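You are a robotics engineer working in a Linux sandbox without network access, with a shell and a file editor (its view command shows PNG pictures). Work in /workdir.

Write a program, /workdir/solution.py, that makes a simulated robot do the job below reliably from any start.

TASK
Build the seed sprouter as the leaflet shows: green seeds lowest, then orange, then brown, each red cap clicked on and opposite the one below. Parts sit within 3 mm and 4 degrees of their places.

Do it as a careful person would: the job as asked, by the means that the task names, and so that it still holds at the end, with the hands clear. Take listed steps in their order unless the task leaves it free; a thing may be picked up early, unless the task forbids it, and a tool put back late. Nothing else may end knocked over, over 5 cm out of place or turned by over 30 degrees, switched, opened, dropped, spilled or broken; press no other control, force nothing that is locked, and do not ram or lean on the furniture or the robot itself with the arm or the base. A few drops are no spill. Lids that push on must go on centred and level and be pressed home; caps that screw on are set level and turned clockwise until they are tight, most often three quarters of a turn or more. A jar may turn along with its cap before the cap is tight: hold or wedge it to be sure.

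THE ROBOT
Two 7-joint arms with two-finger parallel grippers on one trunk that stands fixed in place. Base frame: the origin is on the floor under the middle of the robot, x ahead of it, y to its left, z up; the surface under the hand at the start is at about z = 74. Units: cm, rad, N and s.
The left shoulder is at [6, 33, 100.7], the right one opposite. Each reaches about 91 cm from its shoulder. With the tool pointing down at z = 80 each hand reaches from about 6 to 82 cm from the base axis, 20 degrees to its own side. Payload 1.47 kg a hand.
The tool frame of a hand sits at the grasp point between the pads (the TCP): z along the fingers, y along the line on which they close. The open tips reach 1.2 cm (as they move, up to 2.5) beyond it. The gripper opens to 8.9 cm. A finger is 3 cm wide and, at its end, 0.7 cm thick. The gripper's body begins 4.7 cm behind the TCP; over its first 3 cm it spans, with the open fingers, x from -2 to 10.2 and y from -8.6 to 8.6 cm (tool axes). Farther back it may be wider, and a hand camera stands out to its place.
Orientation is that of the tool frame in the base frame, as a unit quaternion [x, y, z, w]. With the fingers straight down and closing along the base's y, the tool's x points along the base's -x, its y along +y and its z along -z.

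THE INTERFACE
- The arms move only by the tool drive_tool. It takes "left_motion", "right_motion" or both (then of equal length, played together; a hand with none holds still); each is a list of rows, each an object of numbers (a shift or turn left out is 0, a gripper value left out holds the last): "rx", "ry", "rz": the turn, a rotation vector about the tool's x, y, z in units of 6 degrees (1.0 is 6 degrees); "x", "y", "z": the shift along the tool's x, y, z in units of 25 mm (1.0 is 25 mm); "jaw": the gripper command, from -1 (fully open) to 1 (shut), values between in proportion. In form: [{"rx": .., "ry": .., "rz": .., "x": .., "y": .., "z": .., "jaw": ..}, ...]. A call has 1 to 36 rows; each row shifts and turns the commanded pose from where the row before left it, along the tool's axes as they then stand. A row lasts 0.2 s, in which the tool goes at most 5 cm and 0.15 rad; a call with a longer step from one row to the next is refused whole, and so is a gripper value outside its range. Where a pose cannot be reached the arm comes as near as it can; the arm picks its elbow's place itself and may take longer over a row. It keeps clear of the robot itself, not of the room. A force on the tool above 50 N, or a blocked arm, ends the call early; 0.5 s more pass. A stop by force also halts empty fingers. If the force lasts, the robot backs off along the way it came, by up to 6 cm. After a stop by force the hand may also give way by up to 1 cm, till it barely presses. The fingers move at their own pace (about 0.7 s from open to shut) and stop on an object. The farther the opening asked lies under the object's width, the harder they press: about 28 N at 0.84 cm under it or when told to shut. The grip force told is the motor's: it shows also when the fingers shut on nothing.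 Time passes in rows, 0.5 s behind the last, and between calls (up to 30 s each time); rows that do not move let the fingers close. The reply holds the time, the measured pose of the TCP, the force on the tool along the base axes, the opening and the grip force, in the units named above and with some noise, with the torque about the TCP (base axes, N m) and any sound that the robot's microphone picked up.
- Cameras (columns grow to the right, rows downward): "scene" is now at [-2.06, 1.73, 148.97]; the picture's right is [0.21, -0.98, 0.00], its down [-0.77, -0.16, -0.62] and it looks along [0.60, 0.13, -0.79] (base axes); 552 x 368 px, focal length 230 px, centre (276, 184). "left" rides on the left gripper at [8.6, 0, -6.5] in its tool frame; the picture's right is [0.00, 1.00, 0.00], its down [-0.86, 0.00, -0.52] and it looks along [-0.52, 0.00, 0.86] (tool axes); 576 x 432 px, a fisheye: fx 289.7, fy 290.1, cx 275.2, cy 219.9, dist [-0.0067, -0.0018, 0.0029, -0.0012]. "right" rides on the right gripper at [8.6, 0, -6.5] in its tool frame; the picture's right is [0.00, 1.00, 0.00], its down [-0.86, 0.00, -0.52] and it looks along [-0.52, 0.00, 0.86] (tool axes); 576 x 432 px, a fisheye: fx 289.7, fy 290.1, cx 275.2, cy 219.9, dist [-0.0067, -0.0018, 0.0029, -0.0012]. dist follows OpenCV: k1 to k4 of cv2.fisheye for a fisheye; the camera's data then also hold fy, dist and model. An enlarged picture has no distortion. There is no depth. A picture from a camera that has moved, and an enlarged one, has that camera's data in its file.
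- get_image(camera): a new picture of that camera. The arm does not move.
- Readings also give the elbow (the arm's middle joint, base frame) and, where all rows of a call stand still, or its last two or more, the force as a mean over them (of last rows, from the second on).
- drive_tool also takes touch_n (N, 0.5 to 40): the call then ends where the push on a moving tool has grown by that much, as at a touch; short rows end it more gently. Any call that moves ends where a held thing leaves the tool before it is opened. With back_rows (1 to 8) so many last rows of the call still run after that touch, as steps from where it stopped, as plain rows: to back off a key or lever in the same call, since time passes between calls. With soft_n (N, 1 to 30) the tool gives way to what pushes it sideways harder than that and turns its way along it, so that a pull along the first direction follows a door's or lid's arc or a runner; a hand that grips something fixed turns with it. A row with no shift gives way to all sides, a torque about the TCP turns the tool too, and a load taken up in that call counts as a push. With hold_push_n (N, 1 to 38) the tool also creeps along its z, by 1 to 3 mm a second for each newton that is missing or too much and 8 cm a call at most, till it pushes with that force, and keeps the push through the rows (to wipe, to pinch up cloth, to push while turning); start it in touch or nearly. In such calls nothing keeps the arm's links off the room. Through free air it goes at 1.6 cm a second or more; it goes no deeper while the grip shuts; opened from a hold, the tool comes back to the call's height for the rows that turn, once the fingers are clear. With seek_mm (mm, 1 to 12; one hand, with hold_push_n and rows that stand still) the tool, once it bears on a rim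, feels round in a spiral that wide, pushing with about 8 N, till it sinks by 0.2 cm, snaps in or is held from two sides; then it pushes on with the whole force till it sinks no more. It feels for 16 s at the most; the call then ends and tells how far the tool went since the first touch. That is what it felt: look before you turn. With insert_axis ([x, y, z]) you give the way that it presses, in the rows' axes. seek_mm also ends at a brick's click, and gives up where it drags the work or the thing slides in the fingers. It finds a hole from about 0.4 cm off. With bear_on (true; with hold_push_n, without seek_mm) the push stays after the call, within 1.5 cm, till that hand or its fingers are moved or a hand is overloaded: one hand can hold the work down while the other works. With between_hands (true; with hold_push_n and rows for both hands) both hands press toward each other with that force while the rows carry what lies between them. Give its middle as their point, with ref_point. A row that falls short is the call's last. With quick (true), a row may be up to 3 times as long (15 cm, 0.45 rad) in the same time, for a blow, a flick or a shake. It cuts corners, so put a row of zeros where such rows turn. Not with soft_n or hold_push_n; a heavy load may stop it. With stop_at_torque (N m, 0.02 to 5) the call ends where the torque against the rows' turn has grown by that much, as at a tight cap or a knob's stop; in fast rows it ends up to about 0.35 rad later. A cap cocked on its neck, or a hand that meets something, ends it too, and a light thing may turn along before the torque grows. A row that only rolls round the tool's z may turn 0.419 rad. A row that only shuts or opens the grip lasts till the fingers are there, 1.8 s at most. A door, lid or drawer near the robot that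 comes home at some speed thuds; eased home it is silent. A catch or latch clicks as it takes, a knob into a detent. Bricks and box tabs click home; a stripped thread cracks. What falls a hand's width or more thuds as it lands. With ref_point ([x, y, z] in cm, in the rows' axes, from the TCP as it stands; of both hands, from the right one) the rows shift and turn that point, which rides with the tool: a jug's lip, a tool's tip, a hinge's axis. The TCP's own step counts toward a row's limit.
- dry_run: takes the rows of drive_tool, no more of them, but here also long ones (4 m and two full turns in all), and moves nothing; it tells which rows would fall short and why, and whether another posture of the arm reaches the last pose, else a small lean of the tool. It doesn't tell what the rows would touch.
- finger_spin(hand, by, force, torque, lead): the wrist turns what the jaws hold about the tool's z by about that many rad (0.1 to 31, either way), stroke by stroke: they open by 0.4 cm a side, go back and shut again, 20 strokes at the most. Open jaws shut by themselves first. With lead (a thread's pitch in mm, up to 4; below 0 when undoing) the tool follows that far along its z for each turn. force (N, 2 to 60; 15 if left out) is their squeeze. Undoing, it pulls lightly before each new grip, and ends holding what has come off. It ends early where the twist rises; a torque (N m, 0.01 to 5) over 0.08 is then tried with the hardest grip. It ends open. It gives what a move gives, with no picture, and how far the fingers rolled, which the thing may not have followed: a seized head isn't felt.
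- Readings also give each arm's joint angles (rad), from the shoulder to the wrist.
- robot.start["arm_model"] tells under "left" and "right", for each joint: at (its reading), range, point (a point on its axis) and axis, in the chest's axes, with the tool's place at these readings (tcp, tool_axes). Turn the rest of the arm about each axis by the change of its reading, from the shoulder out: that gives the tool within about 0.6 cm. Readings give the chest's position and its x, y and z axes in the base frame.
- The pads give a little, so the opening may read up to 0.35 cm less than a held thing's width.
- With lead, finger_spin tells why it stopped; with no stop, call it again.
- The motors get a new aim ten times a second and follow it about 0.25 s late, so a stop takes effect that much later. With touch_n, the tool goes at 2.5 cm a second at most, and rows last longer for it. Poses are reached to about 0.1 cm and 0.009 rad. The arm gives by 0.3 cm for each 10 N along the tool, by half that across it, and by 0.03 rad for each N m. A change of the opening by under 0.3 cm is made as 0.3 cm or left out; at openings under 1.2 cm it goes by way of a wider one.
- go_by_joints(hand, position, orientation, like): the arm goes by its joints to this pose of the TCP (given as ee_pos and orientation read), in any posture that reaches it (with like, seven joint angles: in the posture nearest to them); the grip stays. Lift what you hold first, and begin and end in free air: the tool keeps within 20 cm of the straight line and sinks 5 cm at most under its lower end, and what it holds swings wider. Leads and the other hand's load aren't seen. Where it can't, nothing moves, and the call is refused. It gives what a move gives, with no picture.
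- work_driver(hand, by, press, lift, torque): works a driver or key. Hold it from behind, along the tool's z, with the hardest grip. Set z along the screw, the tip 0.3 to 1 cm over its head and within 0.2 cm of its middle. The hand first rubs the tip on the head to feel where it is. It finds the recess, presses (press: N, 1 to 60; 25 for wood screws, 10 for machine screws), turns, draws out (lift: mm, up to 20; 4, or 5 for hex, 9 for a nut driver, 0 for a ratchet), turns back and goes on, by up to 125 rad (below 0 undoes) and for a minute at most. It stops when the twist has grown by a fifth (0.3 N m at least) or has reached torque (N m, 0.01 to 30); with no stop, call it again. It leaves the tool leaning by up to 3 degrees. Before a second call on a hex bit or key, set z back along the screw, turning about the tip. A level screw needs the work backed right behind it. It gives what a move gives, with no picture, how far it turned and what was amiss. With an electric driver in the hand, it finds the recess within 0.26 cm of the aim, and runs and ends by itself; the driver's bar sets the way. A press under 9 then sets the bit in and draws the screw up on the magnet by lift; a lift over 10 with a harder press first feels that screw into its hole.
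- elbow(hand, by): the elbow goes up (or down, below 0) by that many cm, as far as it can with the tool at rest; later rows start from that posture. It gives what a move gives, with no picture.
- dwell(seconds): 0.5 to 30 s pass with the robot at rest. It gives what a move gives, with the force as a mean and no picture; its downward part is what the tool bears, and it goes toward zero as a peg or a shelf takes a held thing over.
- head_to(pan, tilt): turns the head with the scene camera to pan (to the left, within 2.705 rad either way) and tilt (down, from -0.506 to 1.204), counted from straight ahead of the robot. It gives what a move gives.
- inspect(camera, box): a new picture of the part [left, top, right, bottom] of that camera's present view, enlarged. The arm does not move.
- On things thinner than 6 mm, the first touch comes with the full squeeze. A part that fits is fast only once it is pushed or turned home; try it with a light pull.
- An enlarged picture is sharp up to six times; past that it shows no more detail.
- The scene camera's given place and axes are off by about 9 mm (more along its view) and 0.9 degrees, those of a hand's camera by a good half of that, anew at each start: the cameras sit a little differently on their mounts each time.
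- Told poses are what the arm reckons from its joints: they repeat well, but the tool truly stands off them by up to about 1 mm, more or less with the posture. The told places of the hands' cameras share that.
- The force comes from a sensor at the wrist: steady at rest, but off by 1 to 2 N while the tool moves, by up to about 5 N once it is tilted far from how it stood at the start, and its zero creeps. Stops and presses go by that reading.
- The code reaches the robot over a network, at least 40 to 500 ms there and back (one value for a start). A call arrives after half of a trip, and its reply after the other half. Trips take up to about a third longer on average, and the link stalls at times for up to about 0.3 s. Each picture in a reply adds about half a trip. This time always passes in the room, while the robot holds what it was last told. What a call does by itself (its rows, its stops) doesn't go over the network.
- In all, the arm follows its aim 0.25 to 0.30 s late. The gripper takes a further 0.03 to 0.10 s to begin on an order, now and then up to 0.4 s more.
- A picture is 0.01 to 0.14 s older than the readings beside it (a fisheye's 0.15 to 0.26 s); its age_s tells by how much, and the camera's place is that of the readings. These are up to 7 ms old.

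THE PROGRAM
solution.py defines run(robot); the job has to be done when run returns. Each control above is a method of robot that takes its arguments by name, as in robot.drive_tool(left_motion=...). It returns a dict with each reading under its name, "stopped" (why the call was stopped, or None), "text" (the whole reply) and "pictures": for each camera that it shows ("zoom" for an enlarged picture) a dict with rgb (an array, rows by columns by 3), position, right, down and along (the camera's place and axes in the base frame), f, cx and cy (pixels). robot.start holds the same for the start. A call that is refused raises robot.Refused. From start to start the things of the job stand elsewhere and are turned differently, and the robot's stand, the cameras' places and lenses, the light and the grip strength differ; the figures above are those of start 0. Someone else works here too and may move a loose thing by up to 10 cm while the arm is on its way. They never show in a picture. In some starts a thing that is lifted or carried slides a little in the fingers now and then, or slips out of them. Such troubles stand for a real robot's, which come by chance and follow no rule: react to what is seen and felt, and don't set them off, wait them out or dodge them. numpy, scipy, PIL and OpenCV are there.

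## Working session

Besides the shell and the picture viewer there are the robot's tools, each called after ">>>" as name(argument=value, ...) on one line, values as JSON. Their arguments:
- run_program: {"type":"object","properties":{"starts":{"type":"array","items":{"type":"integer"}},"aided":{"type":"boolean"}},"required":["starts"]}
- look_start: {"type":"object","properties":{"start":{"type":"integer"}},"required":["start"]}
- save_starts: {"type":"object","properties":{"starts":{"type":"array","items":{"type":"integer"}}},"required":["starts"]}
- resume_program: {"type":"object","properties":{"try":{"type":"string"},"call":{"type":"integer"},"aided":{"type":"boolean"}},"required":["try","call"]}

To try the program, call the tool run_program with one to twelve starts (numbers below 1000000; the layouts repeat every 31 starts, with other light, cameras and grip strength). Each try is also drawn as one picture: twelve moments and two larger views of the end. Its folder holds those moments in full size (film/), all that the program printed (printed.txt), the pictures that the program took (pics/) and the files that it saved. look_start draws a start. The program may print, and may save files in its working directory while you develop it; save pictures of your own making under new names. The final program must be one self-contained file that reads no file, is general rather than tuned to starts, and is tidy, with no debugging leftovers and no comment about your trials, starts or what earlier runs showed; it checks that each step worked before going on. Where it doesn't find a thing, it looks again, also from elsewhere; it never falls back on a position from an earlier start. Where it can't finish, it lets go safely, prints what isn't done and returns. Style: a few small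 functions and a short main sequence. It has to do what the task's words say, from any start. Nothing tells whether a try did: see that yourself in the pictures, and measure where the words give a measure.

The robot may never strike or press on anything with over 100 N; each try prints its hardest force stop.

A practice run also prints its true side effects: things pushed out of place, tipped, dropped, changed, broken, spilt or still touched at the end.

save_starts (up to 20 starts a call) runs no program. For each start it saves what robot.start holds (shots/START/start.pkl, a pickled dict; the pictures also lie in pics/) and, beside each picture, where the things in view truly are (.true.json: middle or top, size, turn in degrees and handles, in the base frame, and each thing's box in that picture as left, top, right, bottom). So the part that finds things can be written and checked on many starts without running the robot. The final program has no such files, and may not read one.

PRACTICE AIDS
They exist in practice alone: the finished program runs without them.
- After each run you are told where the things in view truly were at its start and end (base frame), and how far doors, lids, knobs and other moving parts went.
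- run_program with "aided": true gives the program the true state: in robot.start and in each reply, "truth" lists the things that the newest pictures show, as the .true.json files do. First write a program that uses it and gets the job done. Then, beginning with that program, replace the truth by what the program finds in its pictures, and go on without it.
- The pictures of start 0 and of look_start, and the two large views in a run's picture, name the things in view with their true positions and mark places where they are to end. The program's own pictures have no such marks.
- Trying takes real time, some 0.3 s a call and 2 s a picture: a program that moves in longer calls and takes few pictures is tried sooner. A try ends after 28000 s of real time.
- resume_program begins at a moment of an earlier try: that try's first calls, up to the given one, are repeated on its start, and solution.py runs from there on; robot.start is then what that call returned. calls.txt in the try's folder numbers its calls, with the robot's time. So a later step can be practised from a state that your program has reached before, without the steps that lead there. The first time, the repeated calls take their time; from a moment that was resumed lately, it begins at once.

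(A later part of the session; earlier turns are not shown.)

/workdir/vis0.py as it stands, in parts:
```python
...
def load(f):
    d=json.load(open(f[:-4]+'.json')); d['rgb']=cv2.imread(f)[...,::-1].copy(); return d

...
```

```bash
cd /workdir && ls -la . src runs && cat src/a_vision.py
```

```text
.:
total 7660
drwxr-xr-x  7 agent agent    4096 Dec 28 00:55 .
drwxr-xr-x 22 root  root     4096 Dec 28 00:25 ..
-rw-r--r--  1 agent agent 1097003 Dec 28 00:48 a.png
-rw-r--r--  1 agent agent 1232369 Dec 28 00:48 b.png
-rw-r--r--  1 agent agent    2627 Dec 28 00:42 base.py
-rw-r--r--  1 agent agent  782130 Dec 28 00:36 c.png
-rw-r--r--  1 agent agent    1162 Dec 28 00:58 exp.py
-rw-r--r--  1 agent agent     176 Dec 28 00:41 fix0.npy
-rw-r--r--  1 agent agent     761 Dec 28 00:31 lay.py
-rw-r--r--  1 agent agent   17273 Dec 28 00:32 lay.txt
-rw-r--r--  1 agent agent 2357501 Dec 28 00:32 m0.png
-rw-r--r--  1 agent agent 2258567 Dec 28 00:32 m1.png
-rw-r--r--  1 agent agent     649 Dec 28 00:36 mont.py
drwxr-xr-x  2 agent agent    4096 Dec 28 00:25 pics
drwxr-xr-x 19 agent agent    4096 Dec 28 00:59 runs
drwxr-xr-x 18 agent agent    4096 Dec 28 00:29 shots
-rw-r--r--  1 agent agent   18322 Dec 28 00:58 solution.py
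drwxr-xr-x  2 agent agent    4096 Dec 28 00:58 src
drwxr-xr-x  3 agent agent    4096 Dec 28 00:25 start0
-rw-r--r--  1 agent agent    1624 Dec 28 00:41 t1.py
-rw-r--r--  1 agent agent    1959 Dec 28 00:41 t2.py
-rw-r--r--  1 agent agent     909 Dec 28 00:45 t3.py
-rw-r--r--  1 agent agent    1407 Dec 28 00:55 t4.py
-rw-r--r--  1 agent agent    2727 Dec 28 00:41 vis0.py

runs:
total 76
drwxr-xr-x 19 agent agent 4096 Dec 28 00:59 .
drwxr-xr-x  7 agent agent 4096 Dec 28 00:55 ..
drwxr-xr-x  4 agent agent 4096 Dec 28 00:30 002_start0
drwxr-xr-x  4 agent agent 4096 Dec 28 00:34 003_start0
drwxr-xr-x  4 agent agent 4096 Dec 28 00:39 004_start0
drwxr-xr-x  4 agent agent 4096 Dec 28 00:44 005_start0
drwxr-xr-x  4 agent agent 4096 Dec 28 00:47 006_start0
drwxr-xr-x  4 agent agent 4096 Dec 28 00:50 007_start0
drwxr-xr-x  4 agent agent 4096 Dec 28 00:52 008_start0
drwxr-xr-x  4 agent agent 4096 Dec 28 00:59 009_start0
drwxr-xr-x  4 agent agent 4096 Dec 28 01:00 009_start11
drwxr-xr-x  4 agent agent 4096 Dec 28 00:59 009_start14
drwxr-xr-x  4 agent agent 4096 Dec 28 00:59 009_start2
drwxr-xr-x  4 agent agent 4096 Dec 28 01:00 009_start3
drwxr-xr-x  4 agent agent 4096 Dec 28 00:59 009_start4
drwxr-xr-x  4 agent agent 4096 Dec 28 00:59 009_start5
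drwxr-xr-x  4 agent agent 4096 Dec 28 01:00 009_start6
drwxr-xr-x  4 agent agent 4096 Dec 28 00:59 009_start7
drwxr-xr-x  4 agent agent 4096 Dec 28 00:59 009_start8

src:
total 32
drwxr-xr-x 2 agent agent  4096 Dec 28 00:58 .
drwxr-xr-x 7 agent agent  4096 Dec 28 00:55 ..
-rw-r--r-- 1 agent agent 12317 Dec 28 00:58 a_vision.py
-rw-r--r-- 1 agent agent  4843 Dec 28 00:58 c_arm.py
"""Builds the seed sprouter on its drip bowl: three times tier, cap and grid, then the lid.

The left hand does all the fitting. The right hand brings what the left cannot reach and stands
lying caps upright. Lengths are in cm, angles in degrees. A part's frame sits in the middle of its
underside, with x toward its stem or hole. The hand's frame sits at the TCP, with z up the wrist
and x away from the camera.
"""
from collections import namedtuple
from itertools import product

import cv2
import numpy as np
from numpy.linalg import inv, norm
from scipy.optimize import least_squares
from scipy.spatial.transform import Rotation

Shape = namedtuple('Shape', 'colour size edge height')   # edge: height of the square outline
Part = namedtuple('Part', 'kind frame seeds', defaults=[None])

SHAPES = {'bowl': Shape('white', 12.0, 4.38, 4.5), 'tier': Shape('green', 12.05, 4.42, 4.6),
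          'grid': Shape('white', 11.12, 0.3, 2.6), 'lid': Shape('white', 12.0, 0.88, 3.2),
          'cap': Shape('red', 1.8, 0.0, 2.4)}
CAP_PROFILE = [(0.84, 0), (0.9, 0.06), (0.9, 2.1), (0.86, 2.2), (0.66, 2.31), (0.35, 2.38), (0, 2.4)]
TABLE, BOARD = 74.0, 74.8
FOOT = 0.6            # depth to which a tier or the lid plugs into the rim below
FLOOR = 0.72          # height of a tier's floor
STEM, STEM_TOP = 3.4, 2.23
TIP = 2.5             # reach of nearly shut fingers beyond the TCP
CAMERA = np.array([-8.6, 0, 6.5])
CAMERA_AXES = np.array([[0, 1, 0], [0.855, 0, 0.518], [0.518, 0, -0.855]])


class Stuck(Exception):
    """A step cannot be finished."""


# ---------------------------------------------------------------- geometry

def frame(x=0, y=0, z=0, yaw=0, tilt=0, roll=0):
    out = np.eye(4)
    out[:3, :3] = Rotation.from_euler('ZYX', [yaw, tilt, roll], degrees=True).as_matrix()
    out[:3, 3] = x, y, z
    return out


def pose_of(matrix):
    return np.r_[matrix[:3, 3], Rotation.from_matrix(matrix[:3, :3]).as_euler('ZYX', degrees=True)]


def apply(matrix, points):
    return np.asarray(points, float) @ matrix[:3, :3].T + matrix[:3, 3]


def heading(vector):
    return np.degrees(np.arctan2(vector[1], vector[0]))


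def lean(matrix):
    return np.degrees(np.arccos(np.clip(matrix[2, 2], -1, 1)))


def middle(part):
    return apply(part.frame, [0, 0, SHAPES[part.kind].height / 2])


def ring(radius, z, count=24):
    angle = np.arange(count) * 2 * np.pi / count
    return np.c_[radius * np.cos(angle), radius * np.sin(angle), np.full(count, z)]


def sheet(xs, ys, z):
    x, y = np.meshgrid(xs, ys)
    return np.stack([x, y, np.full_like(x, z, float)], -1)


def box_of(part):
    """A box is a frame with the low and the high corner in it."""
    shape = SHAPES[part.kind]
    half, top = shape.size / 2, shape.edge + 0.15 if shape.edge else shape.height
    return part.frame, np.array([-half, -half, 0]), np.array([half, half, top])


def finger_boxes(hand, opening):
    spans = [(0, 1.0, -TIP, 0), (0, 1.6, -1.2, 2.5), (0, 4.5, 1.8, 4.7)]
    boxes = [(hand, np.array([-2, -8.6, 4.6]), np.array([2, 8.6, 12]))]
    for (inner, outer, low, high), side in product(spans, (1, -1)):
        ys = sorted([side * (opening / 2 + inner), side * (opening / 2 + outer)])
        boxes.append((hand, np.array([-1.6, ys[0], low]), np.array([1.6, ys[1], high])))
    return boxes


def distance(points, box):
    local = apply(inv(box[0]), points)
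    beyond = np.maximum(box[1] - local, local - box[2])
    return norm(np.maximum(beyond, 0), axis=-1) + np.minimum(beyond.max(-1), 0)


def hides(box, eye, points):
    start = apply(inv(box[0]), eye)
    ray = apply(inv(box[0]), points) - start + 1e-9
    a, b = (box[1] - 0.1 - start) / ray, (box[2] + 0.1 - start) / ray
    return np.maximum(np.minimum(a, b).max(-1), 0) < np.minimum(np.maximum(a, b).min(-1), 1)


# ---------------------------------------------------------------- pictures

class View:
    """A hand camera's picture. mount: how the camera truly sits off its told place (cm, rad)."""

    def __init__(self, picture, mount, blinds=()):
        self.picture, self.mount, self.blinds = picture, mount, list(blinds)
        self.axes = np.array([picture['right'], picture['down'], picture['along']], float)
        self.place = np.array(picture['position'], float)
        self.eye = self.place + mount[:3] @ self.axes
        rgb = picture['rgb'].astype(np.float32)
        r, g, b = np.moveaxis(rgb, -1, 0)
        self.layers = {'rgb': rgb, 'green': g - (r + b) / 2, 'white': (r + g + 2 * b) / 4,
                       'red': (r - np.maximum(g, b)) / (r + 12)}

    def project(self, points, mount=None):
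        mount, pic = self.mount if mount is None else mount, self.picture
        ray = ((points - self.place) @ self.axes.T - mount[:3]) @ Rotation.from_rotvec(mount[3:]).as_matrix()
        if pic.get('model') == 'fisheye':
            radius = np.hypot(ray[..., 0], ray[..., 1]) + 1e-9
            angle = np.arctan2(radius, ray[..., 2])
            scale = angle * np.polyval([*pic['dist'][::-1], 1], np.minimum(angle, 1.2) ** 2) / radius
        else:
            scale = 1 / np.maximum(ray[..., 2], 1e-3)
        return ray[..., :2] * scale[..., None] * [pic['f'], pic.get('fy', pic['f'])] + [pic['cx'], pic['cy']]

    def sees(self, points):
        pixel, ray = self.project(points), points - self.eye
        inside = np.all((pixel > 2) & (pixel < np.array(self.layers['red'].shape[::-1]) - 3), -1)
        inside &= ray @ self.axes[2] > 0.53 * norm(ray, axis=-1)
        for box in self.blinds:
            inside &= ~hides(box, self.eye, points)
        return inside

    def sample(self, layer, points):
        pixel = np.atleast_2d(self.project(points).T).T.astype(np.float32)
        u, v = np.atleast_2d(pixel[..., 0]), np.atleast_2d(pixel[..., 1])
        return cv2.remap(self.layers[layer], u, v, cv2.INTER_LINEAR, borderMode=cv2.BORDER_REPLICATE)

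    def pixel_size(self, point):
        return norm(point - self.eye) / self.picture['f']


def trace_side(view, part, quarter, reach):
    """The straight edge near one side of a part's outline: model points, pixels, normals, samples seen."""
    shape, turn = SHAPES[part.kind], frame(yaw=90 * quarter)
    side, along = part.frame @ turn, np.linspace(-0.45, 0.45, 36) * shape.size
    model = sheet([shape.size / 2], along, shape.edge)[:, 0]
    step = view.pixel_size(apply(side, model[18])) / 3
    count = int(reach / step) + 9
    strip = sheet(shape.size / 2 + np.arange(-count, count + 1) * step, along, shape.edge)
    profile = np.mean([view.sample(shape.colour, apply(side, strip + [0, d, 0])) for d in (-0.1, 0, 0.1)], 0)
    seen = view.sees(apply(side, strip))
    fall = (np.roll(profile, 2, 1) - np.roll(profile, -2, 1)) * np.roll(seen, 4, 1) * np.roll(seen, -4, 1)
    ends = np.arange(8, 2 * count - 7, 1 + count // 40)
    lines = np.rint(np.linspace(*np.meshgrid(ends, ends), len(along))).astype(int).reshape(len(along), -1)
    rows = np.arange(len(along))[:, None]
    score = (fall / (abs(fall) + 10))[rows, lines].sum(0)
    line = lines[:, np.argmax(score * (1 - 0.3 * (abs(lines - count) / count).mean(0)))]
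    window = line[:, None] + np.arange(-4, 5)
    peak = line - 4 + fall[rows, window].argmax(1)
    before, top, after = fall[rows, peak[:, None] + [-2, 0, 2]].T
    shift = np.clip((before - after) / np.minimum(before - 2 * top + after, -1e-6), -1.5, 1.5)
    found = model + np.outer((peak + shift - count) * step, [1, 0, 0])
    pixels = view.project(apply(side, found))
    tangent = view.project(apply(side, found + [0, 0.1, 0])) - pixels
    normals = tangent[:, ::-1] * [1, -1] / norm(tangent, axis=1, keepdims=True)
    good = (top > 1.5) & (abs(peak - line) < 4)
    return apply(turn, model)[good], pixels[good], normals[good], seen[rows[:, 0], line]


def trace(view, part, reach):
    return [np.concatenate(column) for column in zip(*(trace_side(view, part, k, reach) for k in range(4)))]


def misfit(view, edges, matrix, mount=None):
    return ((view.project(apply(matrix, edges[0]), mount) - edges[1]) * edges[2]).sum(1)


def fit_square(view, part, spread, reach=0.8):
    """Fits a part's outline; spread is the doubt in its pose. Gives the part and the share of edge found."""
    step, fitted = np.zeros(6), part
    for width, softness in ((reach, 3.0), (reach / 3, 1.0), (0.02, 0.5)):
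        edges = trace(view, fitted, width)
        if len(edges[0]) < 25:
            return part, 0.0
        step = least_squares(
            lambda s: np.r_[soften(misfit(view, edges, part.frame @ frame(*s)), softness), s / spread], step).x
        fitted = part._replace(frame=part.frame @ frame(*step))
    return fitted, (abs(misfit(view, edges, fitted.frame)) < 0.8).sum() / max(edges[3].sum(), 45)


def soften(residual, softness):
    """Residuals whose squares grow only slowly beyond softness, so that stray ones do little harm."""
    return np.sign(residual) * softness * np.sqrt(np.log1p((residual / softness) ** 2))


def square_guesses(view, kind, base, centre, half):
    """Places near centre where a top view at the outline's height shows a square of this kind's size."""
    shape, cell = SHAPES[kind], 0.25
    axis = np.arange(-half, half + 0.01, cell)
    points = sheet(centre[0] + axis, centre[1] + axis, base + shape.edge)
    top = cv2.GaussianBlur(view.sample(shape.colour, points), (0, 0), 0.8)
    gy, gx = np.gradient(top)
    weight = view.sees(points) / (np.hypot(gx, gy) + 1.5)
    gx, gy = (gx * weight).astype(np.float32), (gy * weight).astype(np.float32)
    size, off, length = top.shape[::-1], round(shape.size / 2 / cell), int(0.9 * shape.size / cell) | 1
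    best, best_yaw = np.full(top.shape, -1, np.float32), np.zeros(top.shape)
    for yaw in range(0, 90, 3):
        warp = cv2.getRotationMatrix2D(((len(axis) - 1) / 2,) * 2, yaw, 1)
        across = cv2.blur(cv2.warpAffine(gx * warp[0, 0] + gy * warp[0, 1], warp, size), (1, length))
        upward = cv2.blur(cv2.warpAffine(gx * warp[1, 0] + gy * warp[1, 1], warp, size), (length, 1))
        sides = [np.roll(cv2.dilate(sign * band, np.ones((2, 2))), sign * off, dim)
                 for band, dim in ((across, 1), (upward, 0)) for sign in (1, -1)]
        score = (np.mean(sides, 0) + np.min(sides, 0)) / 2
        score = cv2.warpAffine(score.astype(np.float32), warp, size, flags=cv2.WARP_INVERSE_MAP | cv2.INTER_LINEAR)
        best_yaw[score > best], best = yaw, np.maximum(score, best)
    peaks = np.argwhere((best > 0.2) & (best == cv2.dilate(best, np.ones((17, 17)))))
    peaks = sorted(map(tuple, peaks), key=lambda peak: -best[peak])[:6]
    return [Part(kind, frame(*points[peak][:2], base, best_yaw[peak])) for peak in peaks]


def looks_like(view, part):
    """What lies inside an outline: (kind, colour of the seeds)."""
    shape = SHAPES[part.kind]
    axis = np.arange(-5, 5.01, 0.125)
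    points = sheet(axis, axis, shape.edge)
    radius = norm(points[..., :2], axis=-1)
    seen = view.sees(apply(part.frame, points))
    if seen.mean() < 0.5:
        return None, None
    rgb = view.sample('rgb', apply(part.frame, points))
    inside, grey = rgb[seen & (radius > 1.5)], rgb.mean(-1)
    grain = abs(grey - cv2.GaussianBlur(grey, (0, 0), 3))[seen & (radius > 4.4)]
    if np.median(grain) > 0.025 * inside.mean():
        order = inside[np.argsort(inside[:, 2])]
        r, g, b = np.median(order[:len(order) // 4], 0) / np.median(order[-len(order) // 4:], 0)
        return 'grid', 'green' if g > 1.04 * r else 'orange' if r > 1.45 * b and r > 0.72 else 'brown'
    r, g, b = np.median(inside, 0)
    if g > 1.12 * r and g > 1.25 * b:
        return 'tier', None
    slots = view.sample('white', apply(part.frame, np.stack([ring(r, shape.edge) for r in (3.0, 3.4, 3.8)])))
    darker = slots.mean(0)[::2] < 0.88 * slots.mean(0)[1::2]
    return ('lid' if darker.sum() >= 7 else 'bowl'), None


def find_squares(view, kind, base, centre, half):
    found = []
    for guess in square_guesses(view, kind, base, centre, half):
        part, share = fit_square(view, guess, (3, 3, 0.7, 5, 1, 1), 0.6)
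        seen, seeds = looks_like(view, part)
        if share > 0.6 and seen == kind and abs(part.frame[2, 3] - base) < 2 and lean(part.frame) < 25:
            found.append((share, part._replace(seeds=seeds)))
    return [part for _, part in sorted(found, key=lambda pair: -pair[0])]
```

```bash
cd /workdir && cat src/c_arm.py exp.py mont.py; cat lay.txt | head -60
```

```text
# ---------------------------------------------------------------- arms

def raised(matrix, by):
    return frame(z=by) @ matrix


class Arm:
    FLIP = np.array([-1, 1, -1])   # between the hand's axes and the tool's

    def __init__(self, robot, side):
        self.robot, self.side, self.sign = robot, side, 1 if side == 'left' else -1
        self.shoulder = np.add(robot.start['arm_model'][side]['point'][0], robot.start['chest position'])
        self.mount, self.snapped = np.zeros(6), False
        self.read(robot.start)

    def read(self, reply):
        self.hand = frame(*reply[self.side + '_ee_pos'])
        self.hand[:3, :3] = Rotation.from_quat(reply[self.side + '_orientation']).as_matrix() * self.FLIP
        self.opening = reply[self.side + '_opening']
        self.force = np.array(reply.get(self.side + '_mean force', reply[self.side + '_wrist_force']))
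        self.snapped |= any('heard' in line and 'snap' in line for line in reply['text'].splitlines())
        return reply

    def twist(self, hand):
        """The hand's yaw, counted the way the wrist can turn from the line shoulder to hand."""
        return (self.sign * (heading(hand[:2, 0]) - heading(hand[:2, 3] - self.shoulder[:2])) - 3) % 360 + 3

    def strain(self, hand):
        """How awkward a pose is: under 1 is easy, infinite is out of reach."""
        along, across = np.abs(apply(inv(hand), self.shoulder) - [0, 0, 24.7])[[2, 0]]
        span = np.hypot(along, np.hypot(across, apply(inv(hand), self.shoulder)[1]) - 7.6)
        twist = self.twist(hand)
        if not (20 < span < 63.8 and 20 < twist < 352):
            return np.inf
        return ((span - 44) / 16) ** 4 + ((twist - 180) / 135) ** 4

    def rows(self, goals, step, turn):
        rows, here = [], self.hand
        for goal in goals:
            ends = [pose_of(here), pose_of(goal)]
            for pose, hand in zip(ends, (here, goal)):
                pose[3] = heading(hand[:2, 3] - self.shoulder[:2]) + self.sign * self.twist(hand)
            change = ends[1] - ends[0]
            count = int(max(norm(change[:3]) / step, norm(change[3:]) / turn)) + 1
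            for pose in np.linspace(*ends, count + 1)[1:]:
                delta, here = inv(here) @ frame(*pose), frame(*pose)
                spin = Rotation.from_matrix(delta[:3, :3]).as_rotvec(degrees=True)
                numbers = np.r_[delta[:3, 3] * self.FLIP / 2.5, spin * self.FLIP / 6]
                rows.append(dict(zip(('x', 'y', 'z', 'rx', 'ry', 'rz'), numbers.tolist())))
        return rows

    def drive(self, rows, **options):
        for first in range(0, len(rows), 36):
            reply = self.robot.drive_tool(**{self.side + '_motion': rows[first:first + 36]}, **options)
            if self.read(reply)['stopped']:
                return False
        return True

    def move(self, *goals, step=3.5):
        """Goes through the goals and comes to rest. False if the move was stopped."""
        return self.drive(self.rows(goals, step, 7.5) + [{}] * 2)

    def feel(self, goal, step=0.25, force=4.0):
        """Goes slowly toward goal until it touches. Gives the height left to go."""
        self.drive(self.rows([goal], step, 2.0), touch_n=force)
        return self.hand[2, 3] - goal[2, 3]

    def set_jaws(self, opening):
        self.drive([{'jaw': 1 - 2 * opening / 8.9}])

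    def can_follow(self, *goals):
        reply = self.robot.dry_run(**{self.side + '_motion': self.rows(goals, 25, 60)})
        return not any('fall short' in key for key in reply)

    def view(self, blinds=(), around=None, radius=2.5):
        """A new picture; an enlarged one if a point to look around is given."""
        blinds = [*blinds, *finger_boxes(self.hand, self.opening)]
        if around is None:
            return View(self.robot.get_image(camera=self.side)['pictures'][self.side], self.mount, blinds)
        lens = dict(self.robot.start['pictures'][self.side], position=apply(self.hand, CAMERA))
        lens['right'], lens['down'], lens['along'] = (self.hand[:3, :3] @ CAMERA_AXES.T).T
        aim = View(lens, self.mount)
        half = max(radius / aim.pixel_size(around), 48)
        pixel = np.clip(aim.project(around), half, np.array(lens['rgb'].shape[1::-1]) - half)
        box = [int(edge) for edge in (*(pixel - half), *(pixel + half))]
        return View(self.robot.inspect(camera=self.side, box=box)['pictures']['zoom'], self.mount, blinds)

    def lookouts(self, eye, tilt=15):
        """Hand poses that put the camera at eye, looking down; the easiest and nearest first."""
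        hands = [frame(*eye, yaw, tilt) @ frame(*-CAMERA) for yaw in range(0, 360, 15)]
        hands = [hand for hand in hands if np.isfinite(self.strain(hand))]
        return sorted(hands, key=lambda hand: self.strain(hand) + abs(self.twist(hand) - self.twist(self.hand)) / 300)

import pickle
def run(robot):
    L,R=Arm(robot,'left'),Arm(robot,'right')
    T=robot.start['truth']; out=[]
    def shot(a,tag,eye,tilt=15,around=None):
        h=a.lookouts(eye,tilt)[0]
        ok=a.move(h); v=a.view(around=around)
        print(tag,ok,np.round(pose_of(h)),np.round(a.hand[:3,3]-h[:3,3],2),round(a.strain(h),2),robot.dwell(seconds=0.5)[a.side+'_joint angles'])
        out.append((tag,a.side,v.picture,a.hand,a.opening))
    R.move(frame(32,-38,104,-90))
    shot(L,'A',[55,46,108],25); shot(L,'B',[55,14,108],25); shot(L,'C',[32,20,108],25)
    for t in T:
        if t['name'] in ('drip bowl','sprouter lid','bean seed grid') or (t['name']=='sprouting tier' and t['centre'][0]>60):
            shot(L,t['name'],[*t['centre'][:2],t['foot_top_z'][1]+20])
    L.move(frame(32,45,104,90))
    shot(R,'D',[57,-7,108],25); shot(R,'E',[40,-18,108],25)
    for t in T:
        if t['name'] in ('lentil seed grid','radish seed grid'):
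            shot(R,t['name'],[*t['centre'][:2],100])
        if t['name']=='siphon cap':
            shot(R,'cap',[*t['centre'][:2],96],around=np.array(t['centre']))
    pickle.dump((T,out),open('data.pkl','wb'))
import sys, cv2, numpy as np
# mont.py out ncols size files...
out, nc, sz = sys.argv[1], int(sys.argv[2]), int(sys.argv[3])
ims=[]
for f in sys.argv[4:]:
    im=cv2.imread(f); k=sz/max(im.shape[:2]); im=cv2.resize(im,None,fx=k,fy=k,interpolation=cv2.INTER_AREA if k<1 else cv2.INTER_CUBIC)
    cv2.putText(im,f.split('/')[-1][:-4],(3,14),0,0.45,(0,255,255),1); ims.append(im)
H=max(i.shape[0] for i in ims); W=max(i.shape[1] for i in ims)
ims=[cv2.copyMakeBorder(i,0,H-i.shape[0],0,W-i.shape[1],0) for i in ims]
while len(ims)%nc: ims.append(np.zeros_like(ims[0]))
cv2.imwrite(out,np.vstack([np.hstack(ims[i:i+nc]) for i in range(0,len(ims),nc)]))
start 0 [40.52, 22.4, 104.04] [43.87, -14.75, 102.78] [-0.02, -0.0, 100.71] [0.211, 0.904] [0.0, 1.0, 0.0, 0.001] [-0.001, 1.0, 0.0, 0.0]
    bean seed grid [46.8, 1.7, 76.1] [11.1, 11.1, 2.6] 28.0 0 [74.8, 77.4]
    drip bowl [64.2, 18.5, 76.2] [12.0, 12.0, 4.5] -92.0 0 [74.0, 78.5]
    lentil seed grid [66.2, -0.4, 76.1] [11.1, 11.1, 2.6] 163.0 0 [74.8, 77.4]
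    radish seed grid [74.4, -14.8, 76.1] [11.1, 11.1, 2.6] 87.0 0 [74.8, 77.4]
    seed board [61.0, -6.5, 74.4] [30.0, 30.0, 0.8] -90.0 0 [74.0, 74.8]
    siphon cap [41.0, -16.6, 74.9] [1.8, 1.8, 2.4] -98.0 89 [73.6, 76.1]
    siphon cap [48.2, -10.8, 75.7] [1.8, 1.8, 2.4] 66.0 90 [74.8, 76.6]
    siphon cap [60.9, -10.1, 75.7] [1.8, 1.8, 2.4] 48.0 90 [74.8, 76.6]
    sprouter lid [67.5, 38.4, 76.4] [12.0, 12.0, 3.2] -83.0 0 [74.8, 78.0]
    sprouting tier [49.0, 35.1, 77.1] [12.0, 12.0, 4.6] 124.0 0 [74.8, 79.4]
    sprouting tier [50.3, 51.8, 77.1] [12.0, 12.0, 4.6] -83.0 0 [74.8, 79.4]
    sprouting tier [64.4, 52.0, 77.1] [12.0, 12.0, 4.6] 3.0 0 [74.8, 79.4]
    tier board [58.9, 45.1, 74.4] [30.0, 30.0, 0.8] -83.0 0 [74.0, 74.8]
start 1 [39.68, 23.84, 108.62] [45.32, -9.27, 101.93] [-0.02, 0.01, 100.72] [0.361, 0.946] [-0.001, 1.0, 0.0, 0.001] [-0.001, 1.0, 0.0, -0.001]
    bean seed grid [47.5, 13.1, 76.1] [11.1, 11.1, 2.6] -12.0 0 [74.8, 77.4]
    drip bowl [57.7, 27.7, 76.2] [12.0, 12.0, 4.5] -89.0 0 [74.0, 78.5]
    lentil seed grid [64.3, 13.0, 76.1] [11.1, 11.1, 2.6] 71.0 0 [74.8, 77.4]
    radish seed grid [73.0, -6.3, 76.1] [11.1, 11.1, 2.6] -170.0 0 [74.8, 77.4]
    seed board [61.0, 3.5, 74.4] [30.0, 30.0, 0.8] -90.0 0 [74.0, 74.8]
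    siphon cap [40.4, -7.2, 74.9] [1.8, 1.8, 2.4] 173.0 89 [73.6, 76.1]
    siphon cap [46.7, 0.0, 75.7] [1.8, 1.8, 2.4] -18.0 90 [74.8, 76.6]
    siphon cap [59.3, -7.7, 75.7] [1.8, 1.8, 2.4] 62.0 90 [74.8, 76.6]
    sprouter lid [68.1, 43.3, 76.4] [12.0, 12.0, 3.2] -92.0 0 [74.8, 78.0]
    sprouting tier [48.3, 43.8, 77.1] [12.0, 12.0, 4.6] -1.0 0 [74.8, 79.4]
    sprouting tier [53.2, 59.2, 77.1] [12.0, 12.0, 4.6] -92.0 0 [74.8, 79.4]
    sprouting tier [68.5, 58.7, 77.1] [12.0, 12.0, 4.6] -92.0 0 [74.8, 79.4]
start 2 [42.12, 19.15, 106.09] [47.16, -26.2, 98.8] [-0.0, -0.01, 100.71] [0.225, 0.876] [-0.001, 1.0, 0.0, 0.0] [0.0, 1.0, 0.001, -0.001]
    bean seed grid [53.3, 1.2, 76.1] [11.1, 11.1, 2.6] -90.0 0 [74.8, 77.4]
    drip bowl [63.9, 17.9, 76.2] [12.0, 12.0, 4.5] 89.0 0 [74.0, 78.5]
    lentil seed grid [67.3, -0.7, 76.1] [11.1, 11.1, 2.6] -4.0 0 [74.8, 77.4]
    radish seed grid [68.3, -17.4, 76.1] [11.1, 11.1, 2.6] 75.0 0 [74.8, 77.4]
    seed board [61.0, -6.5, 74.4] [30.0, 30.0, 0.8] -90.0 0 [74.0, 74.8]
    siphon cap [54.1, -24.8, 74.9] [1.8, 1.8, 2.4] -76.0 89 [73.6, 76.1]
    siphon cap [56.5, -17.7, 75.7] [1.8, 1.8, 2.4] -40.0 90 [74.8, 76.6]
    siphon cap [56.9, -13.5, 75.7] [1.8, 1.8, 2.4] -163.0 90 [74.8, 76.6]
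    sprouter lid [64.8, 36.7, 76.4] [12.0, 12.0, 3.2] -84.0 0 [74.8, 78.0]
    sprouting tier [47.9, 50.4, 77.1] [12.0, 12.0, 4.6] -84.0 0 [74.8, 79.4]
    sprouting tier [49.5, 35.1, 77.1] [12.0, 12.0, 4.6] -84.0 0 [74.8, 79.4]
    sprouting tier [63.2, 52.1, 77.1] [12.0, 12.0, 4.6] -84.0 0 [74.8, 79.4]
    tier board [56.4, 43.6, 74.4] [30.0, 30.0, 0.8] -84.0 0 [74.0, 74.8]
start 3 [39.0, 24.89, 104.64] [38.2, -8.35, 108.67] [-0.0, -0.02, 100.69] [0.162, 0.684] [-0.001, 1.0, 0.0, 0.001] [-0.001, 1.0, 0.0, 0.0]
    bean seed grid [58.3, 11.2, 76.1] [11.1, 11.1, 2.6] -90.0 0 [74.8, 77.4]
    drip bowl [57.5, 27.2, 76.2] [12.0, 12.0, 4.5] 75.0 0 [74.0, 78.5]
    lentil seed grid [73.7, 11.2, 76.1] [11.1, 11.1, 2.6] -90.0 0 [74.8, 77.4]
    radish seed grid [77.7, -8.4, 76.1] [11.1, 11.1, 2.6] -77.0 0 [74.8, 77.4]
    siphon cap [55.3, -9.6, 75.7] [1.8, 1.8, 2.4] 68.0 90 [74.8, 76.6]
    siphon cap [55.3, -3.4, 75.7] [1.8, 1.8, 2.4] 41.0 90 [74.8, 76.6]
    siphon cap [61.3, -4.2, 76.0] [1.8, 1.8, 2.4] -90.0 0 [74.8, 77.2]
    sprouter lid [71.9, 44.7, 76.4] [12.0, 12.0, 3.2] -87.0 0 [74.8, 78.0]
    sprouting tier [51.7, 45.3, 77.1] [12.0, 12.0, 4.6] 178.0 0 [74.8, 79.4]
    sprouting tier [55.7, 59.2, 77.1] [12.0, 12.0, 4.6] -87.0 0 [74.8, 79.4]
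    sprouting tier [74.5, 61.9, 77.1] [12.0, 12.0, 4.6] 157.0 0 [74.8, 79.4]
start 4 [36.83, 13.28, 107.96] [53.37, -28.82, 98.95] [-0.01, 0.01, 100.69] [0.284, 0.956] [0.0, 1.0, 0.0, 0.0] [-0.001, 1.0, -0.001, 0.0]
    bean seed grid [49.1, -3.8, 76.1] [11.1, 11.1, 2.6] 135.0 0 [74.8, 77.4]
    drip bowl [64.3, 12.4, 76.2] [12.0, 12.0, 4.5] 174.0 0 [74.0, 78.5]
    lentil seed grid [68.7, -3.8, 76.1] [11.1, 11.1, 2.6] -90.0 0 [74.8, 77.4]
    radish seed grid [68.1, -16.8, 76.1] [11.1, 11.1, 2.6] -173.0 0 [74.8, 77.4]
    seed board [61.0, -11.5, 74.4] [30.0, 30.0, 0.8] -90.0 0 [74.0, 74.8]
    siphon cap [44.2, -23.9, 74.9] [1.8, 1.8, 2.4] -93.0 89 [73.6, 76.1]
```

```bash
cd /workdir && cat > dump.py <<'E'
import pickle,sys,cv2,numpy as np
s=sys.argv[1]
T,out=pickle.load(open(f'runs/009_start{s}/data.pkl','rb'))
ims=[]
for tag,side,p,h,o in out:
    im=cv2.cvtColor(p['rgb'],cv2.COLOR_RGB2BGR); k=480/max(im.shape[:2]); im=cv2.resize(im,None,fx=k,fy=k,interpolation=cv2.INTER_AREA)
    im=im[:360]; im=cv2.copyMakeBorder(im,0,360-im.shape[0],0,480-im.shape[1],0)
    cv2.putText(im,tag+' '+side,(3,14),0,0.5,(0,255,255),1); ims.append(im)
while len(ims)%4: ims.append(np.zeros_like(ims[0]))
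cv2.imwrite(sys.argv[2],np.vstack([np.hstack(ims[i:i+4]) for i in range(0,len(ims),4)]))
E
python3 dump.py 2 a.png; python3 dump.py 7 b.png; python3 - <<'E'
import pickle
T,out=pickle.load(open('/workdir/runs/009_start2/data.pkl','rb'))
for t in T[:14]: print(t)
print({k:(v if k!='rgb' else v.shape) for k,v in out[0][2].items()})
print({k:(v if k!='rgb' else v.shape) for k,v in out[-1][2].items()})
E
```

```text
{'name': 'drip bowl', 'centre': [63.9, 17.9, 76.2], 'size': [12.0, 12.0, 4.5], 'yaw': 89.0, 'tilt': 0, 'foot_top_z': [74.0, 78.5]}
{'name': 'sprouting tier', 'centre': [47.9, 50.4, 77.1], 'size': [12.0, 12.0, 4.6], 'yaw': -84.0, 'tilt': 0, 'foot_top_z': [74.8, 79.4]}
{'name': 'bean seed grid', 'centre': [53.3, 1.2, 76.1], 'size': [11.1, 11.1, 2.6], 'yaw': -90.0, 'tilt': 0, 'foot_top_z': [74.8, 77.4]}
{'name': 'sprouting tier', 'centre': [49.5, 35.1, 77.1], 'size': [12.0, 12.0, 4.6], 'yaw': -84.0, 'tilt': 0, 'foot_top_z': [74.8, 79.4]}
{'name': 'lentil seed grid', 'centre': [67.3, -0.7, 76.1], 'size': [11.1, 11.1, 2.6], 'yaw': -4.0, 'tilt': 0, 'foot_top_z': [74.8, 77.4]}
{'name': 'sprouting tier', 'centre': [63.2, 52.1, 77.1], 'size': [12.0, 12.0, 4.6], 'yaw': -84.0, 'tilt': 0, 'foot_top_z': [74.8, 79.4]}
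{'name': 'radish seed grid', 'centre': [68.3, -17.4, 76.1], 'size': [11.1, 11.1, 2.6], 'yaw': 75.0, 'tilt': 0, 'foot_top_z': [74.8, 77.4]}
{'name': 'sprouter lid', 'centre': [64.8, 36.7, 76.4], 'size': [12.0, 12.0, 3.2], 'yaw': -84.0, 'tilt': 0, 'foot_top_z': [74.8, 78.0]}
{'name': 'siphon cap', 'centre': [56.9, -13.5, 75.7], 'size': [1.8, 1.8, 2.4], 'yaw': -163.0, 'tilt': 90, 'foot_top_z': [74.8, 76.6]}
{'name': 'siphon cap', 'centre': [54.1, -24.8, 74.9], 'size': [1.8, 1.8, 2.4], 'yaw': -76.0, 'tilt': 89, 'foot_top_z': [73.6, 76.1]}
{'name': 'siphon cap', 'centre': [56.5, -17.7, 75.7], 'size': [1.8, 1.8, 2.4], 'yaw': -40.0, 'tilt': 90, 'foot_top_z': [74.8, 76.6]}
{'name': 'seed board', 'centre': [61.0, -6.5, 74.4], 'size': [30.0, 30.0, 0.8], 'yaw': -90.0, 'tilt': 0, 'foot_top_z': [74.0, 74.8]}
{'name': 'tier board', 'centre': [56.4, 43.6, 74.4], 'size': [30.0, 30.0, 0.8], 'yaw': -84.0, 'tilt': 0, 'foot_top_z': [74.0, 74.8]}
{'position': array([ 55.06,  46.04, 107.98]), 'right': array([-0.7098, -0.7044, -0.0009]), 'down': array([-0.7004,  0.7056,  0.1077]), 'along': array([-0.0752,  0.077 , -0.9942]), 'f': 289.7, 'cx': 275.2, 'cy': 219.9, 'fy': 290.1, 'dist': array([-0.0067, -0.0018,  0.0029, -0.0012]), 'model': 'fisheye', 'age_s': 0.198, 'rgb': (432, 576, 3)}
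{'position': array([ 56.66, -17.67,  95.9 ]), 'right': array([ 8.664e-01, -4.993e-01, -7.000e-04]), 'down': array([-0.4792, -0.832 ,  0.2797]), 'along': array([-0.1403, -0.242 , -0.9601]), 'f': 1557.3, 'cx': 289.2, 'cy': 763.8, 'age_s': 0.226, 'rgb': (576, 576, 3)}
```

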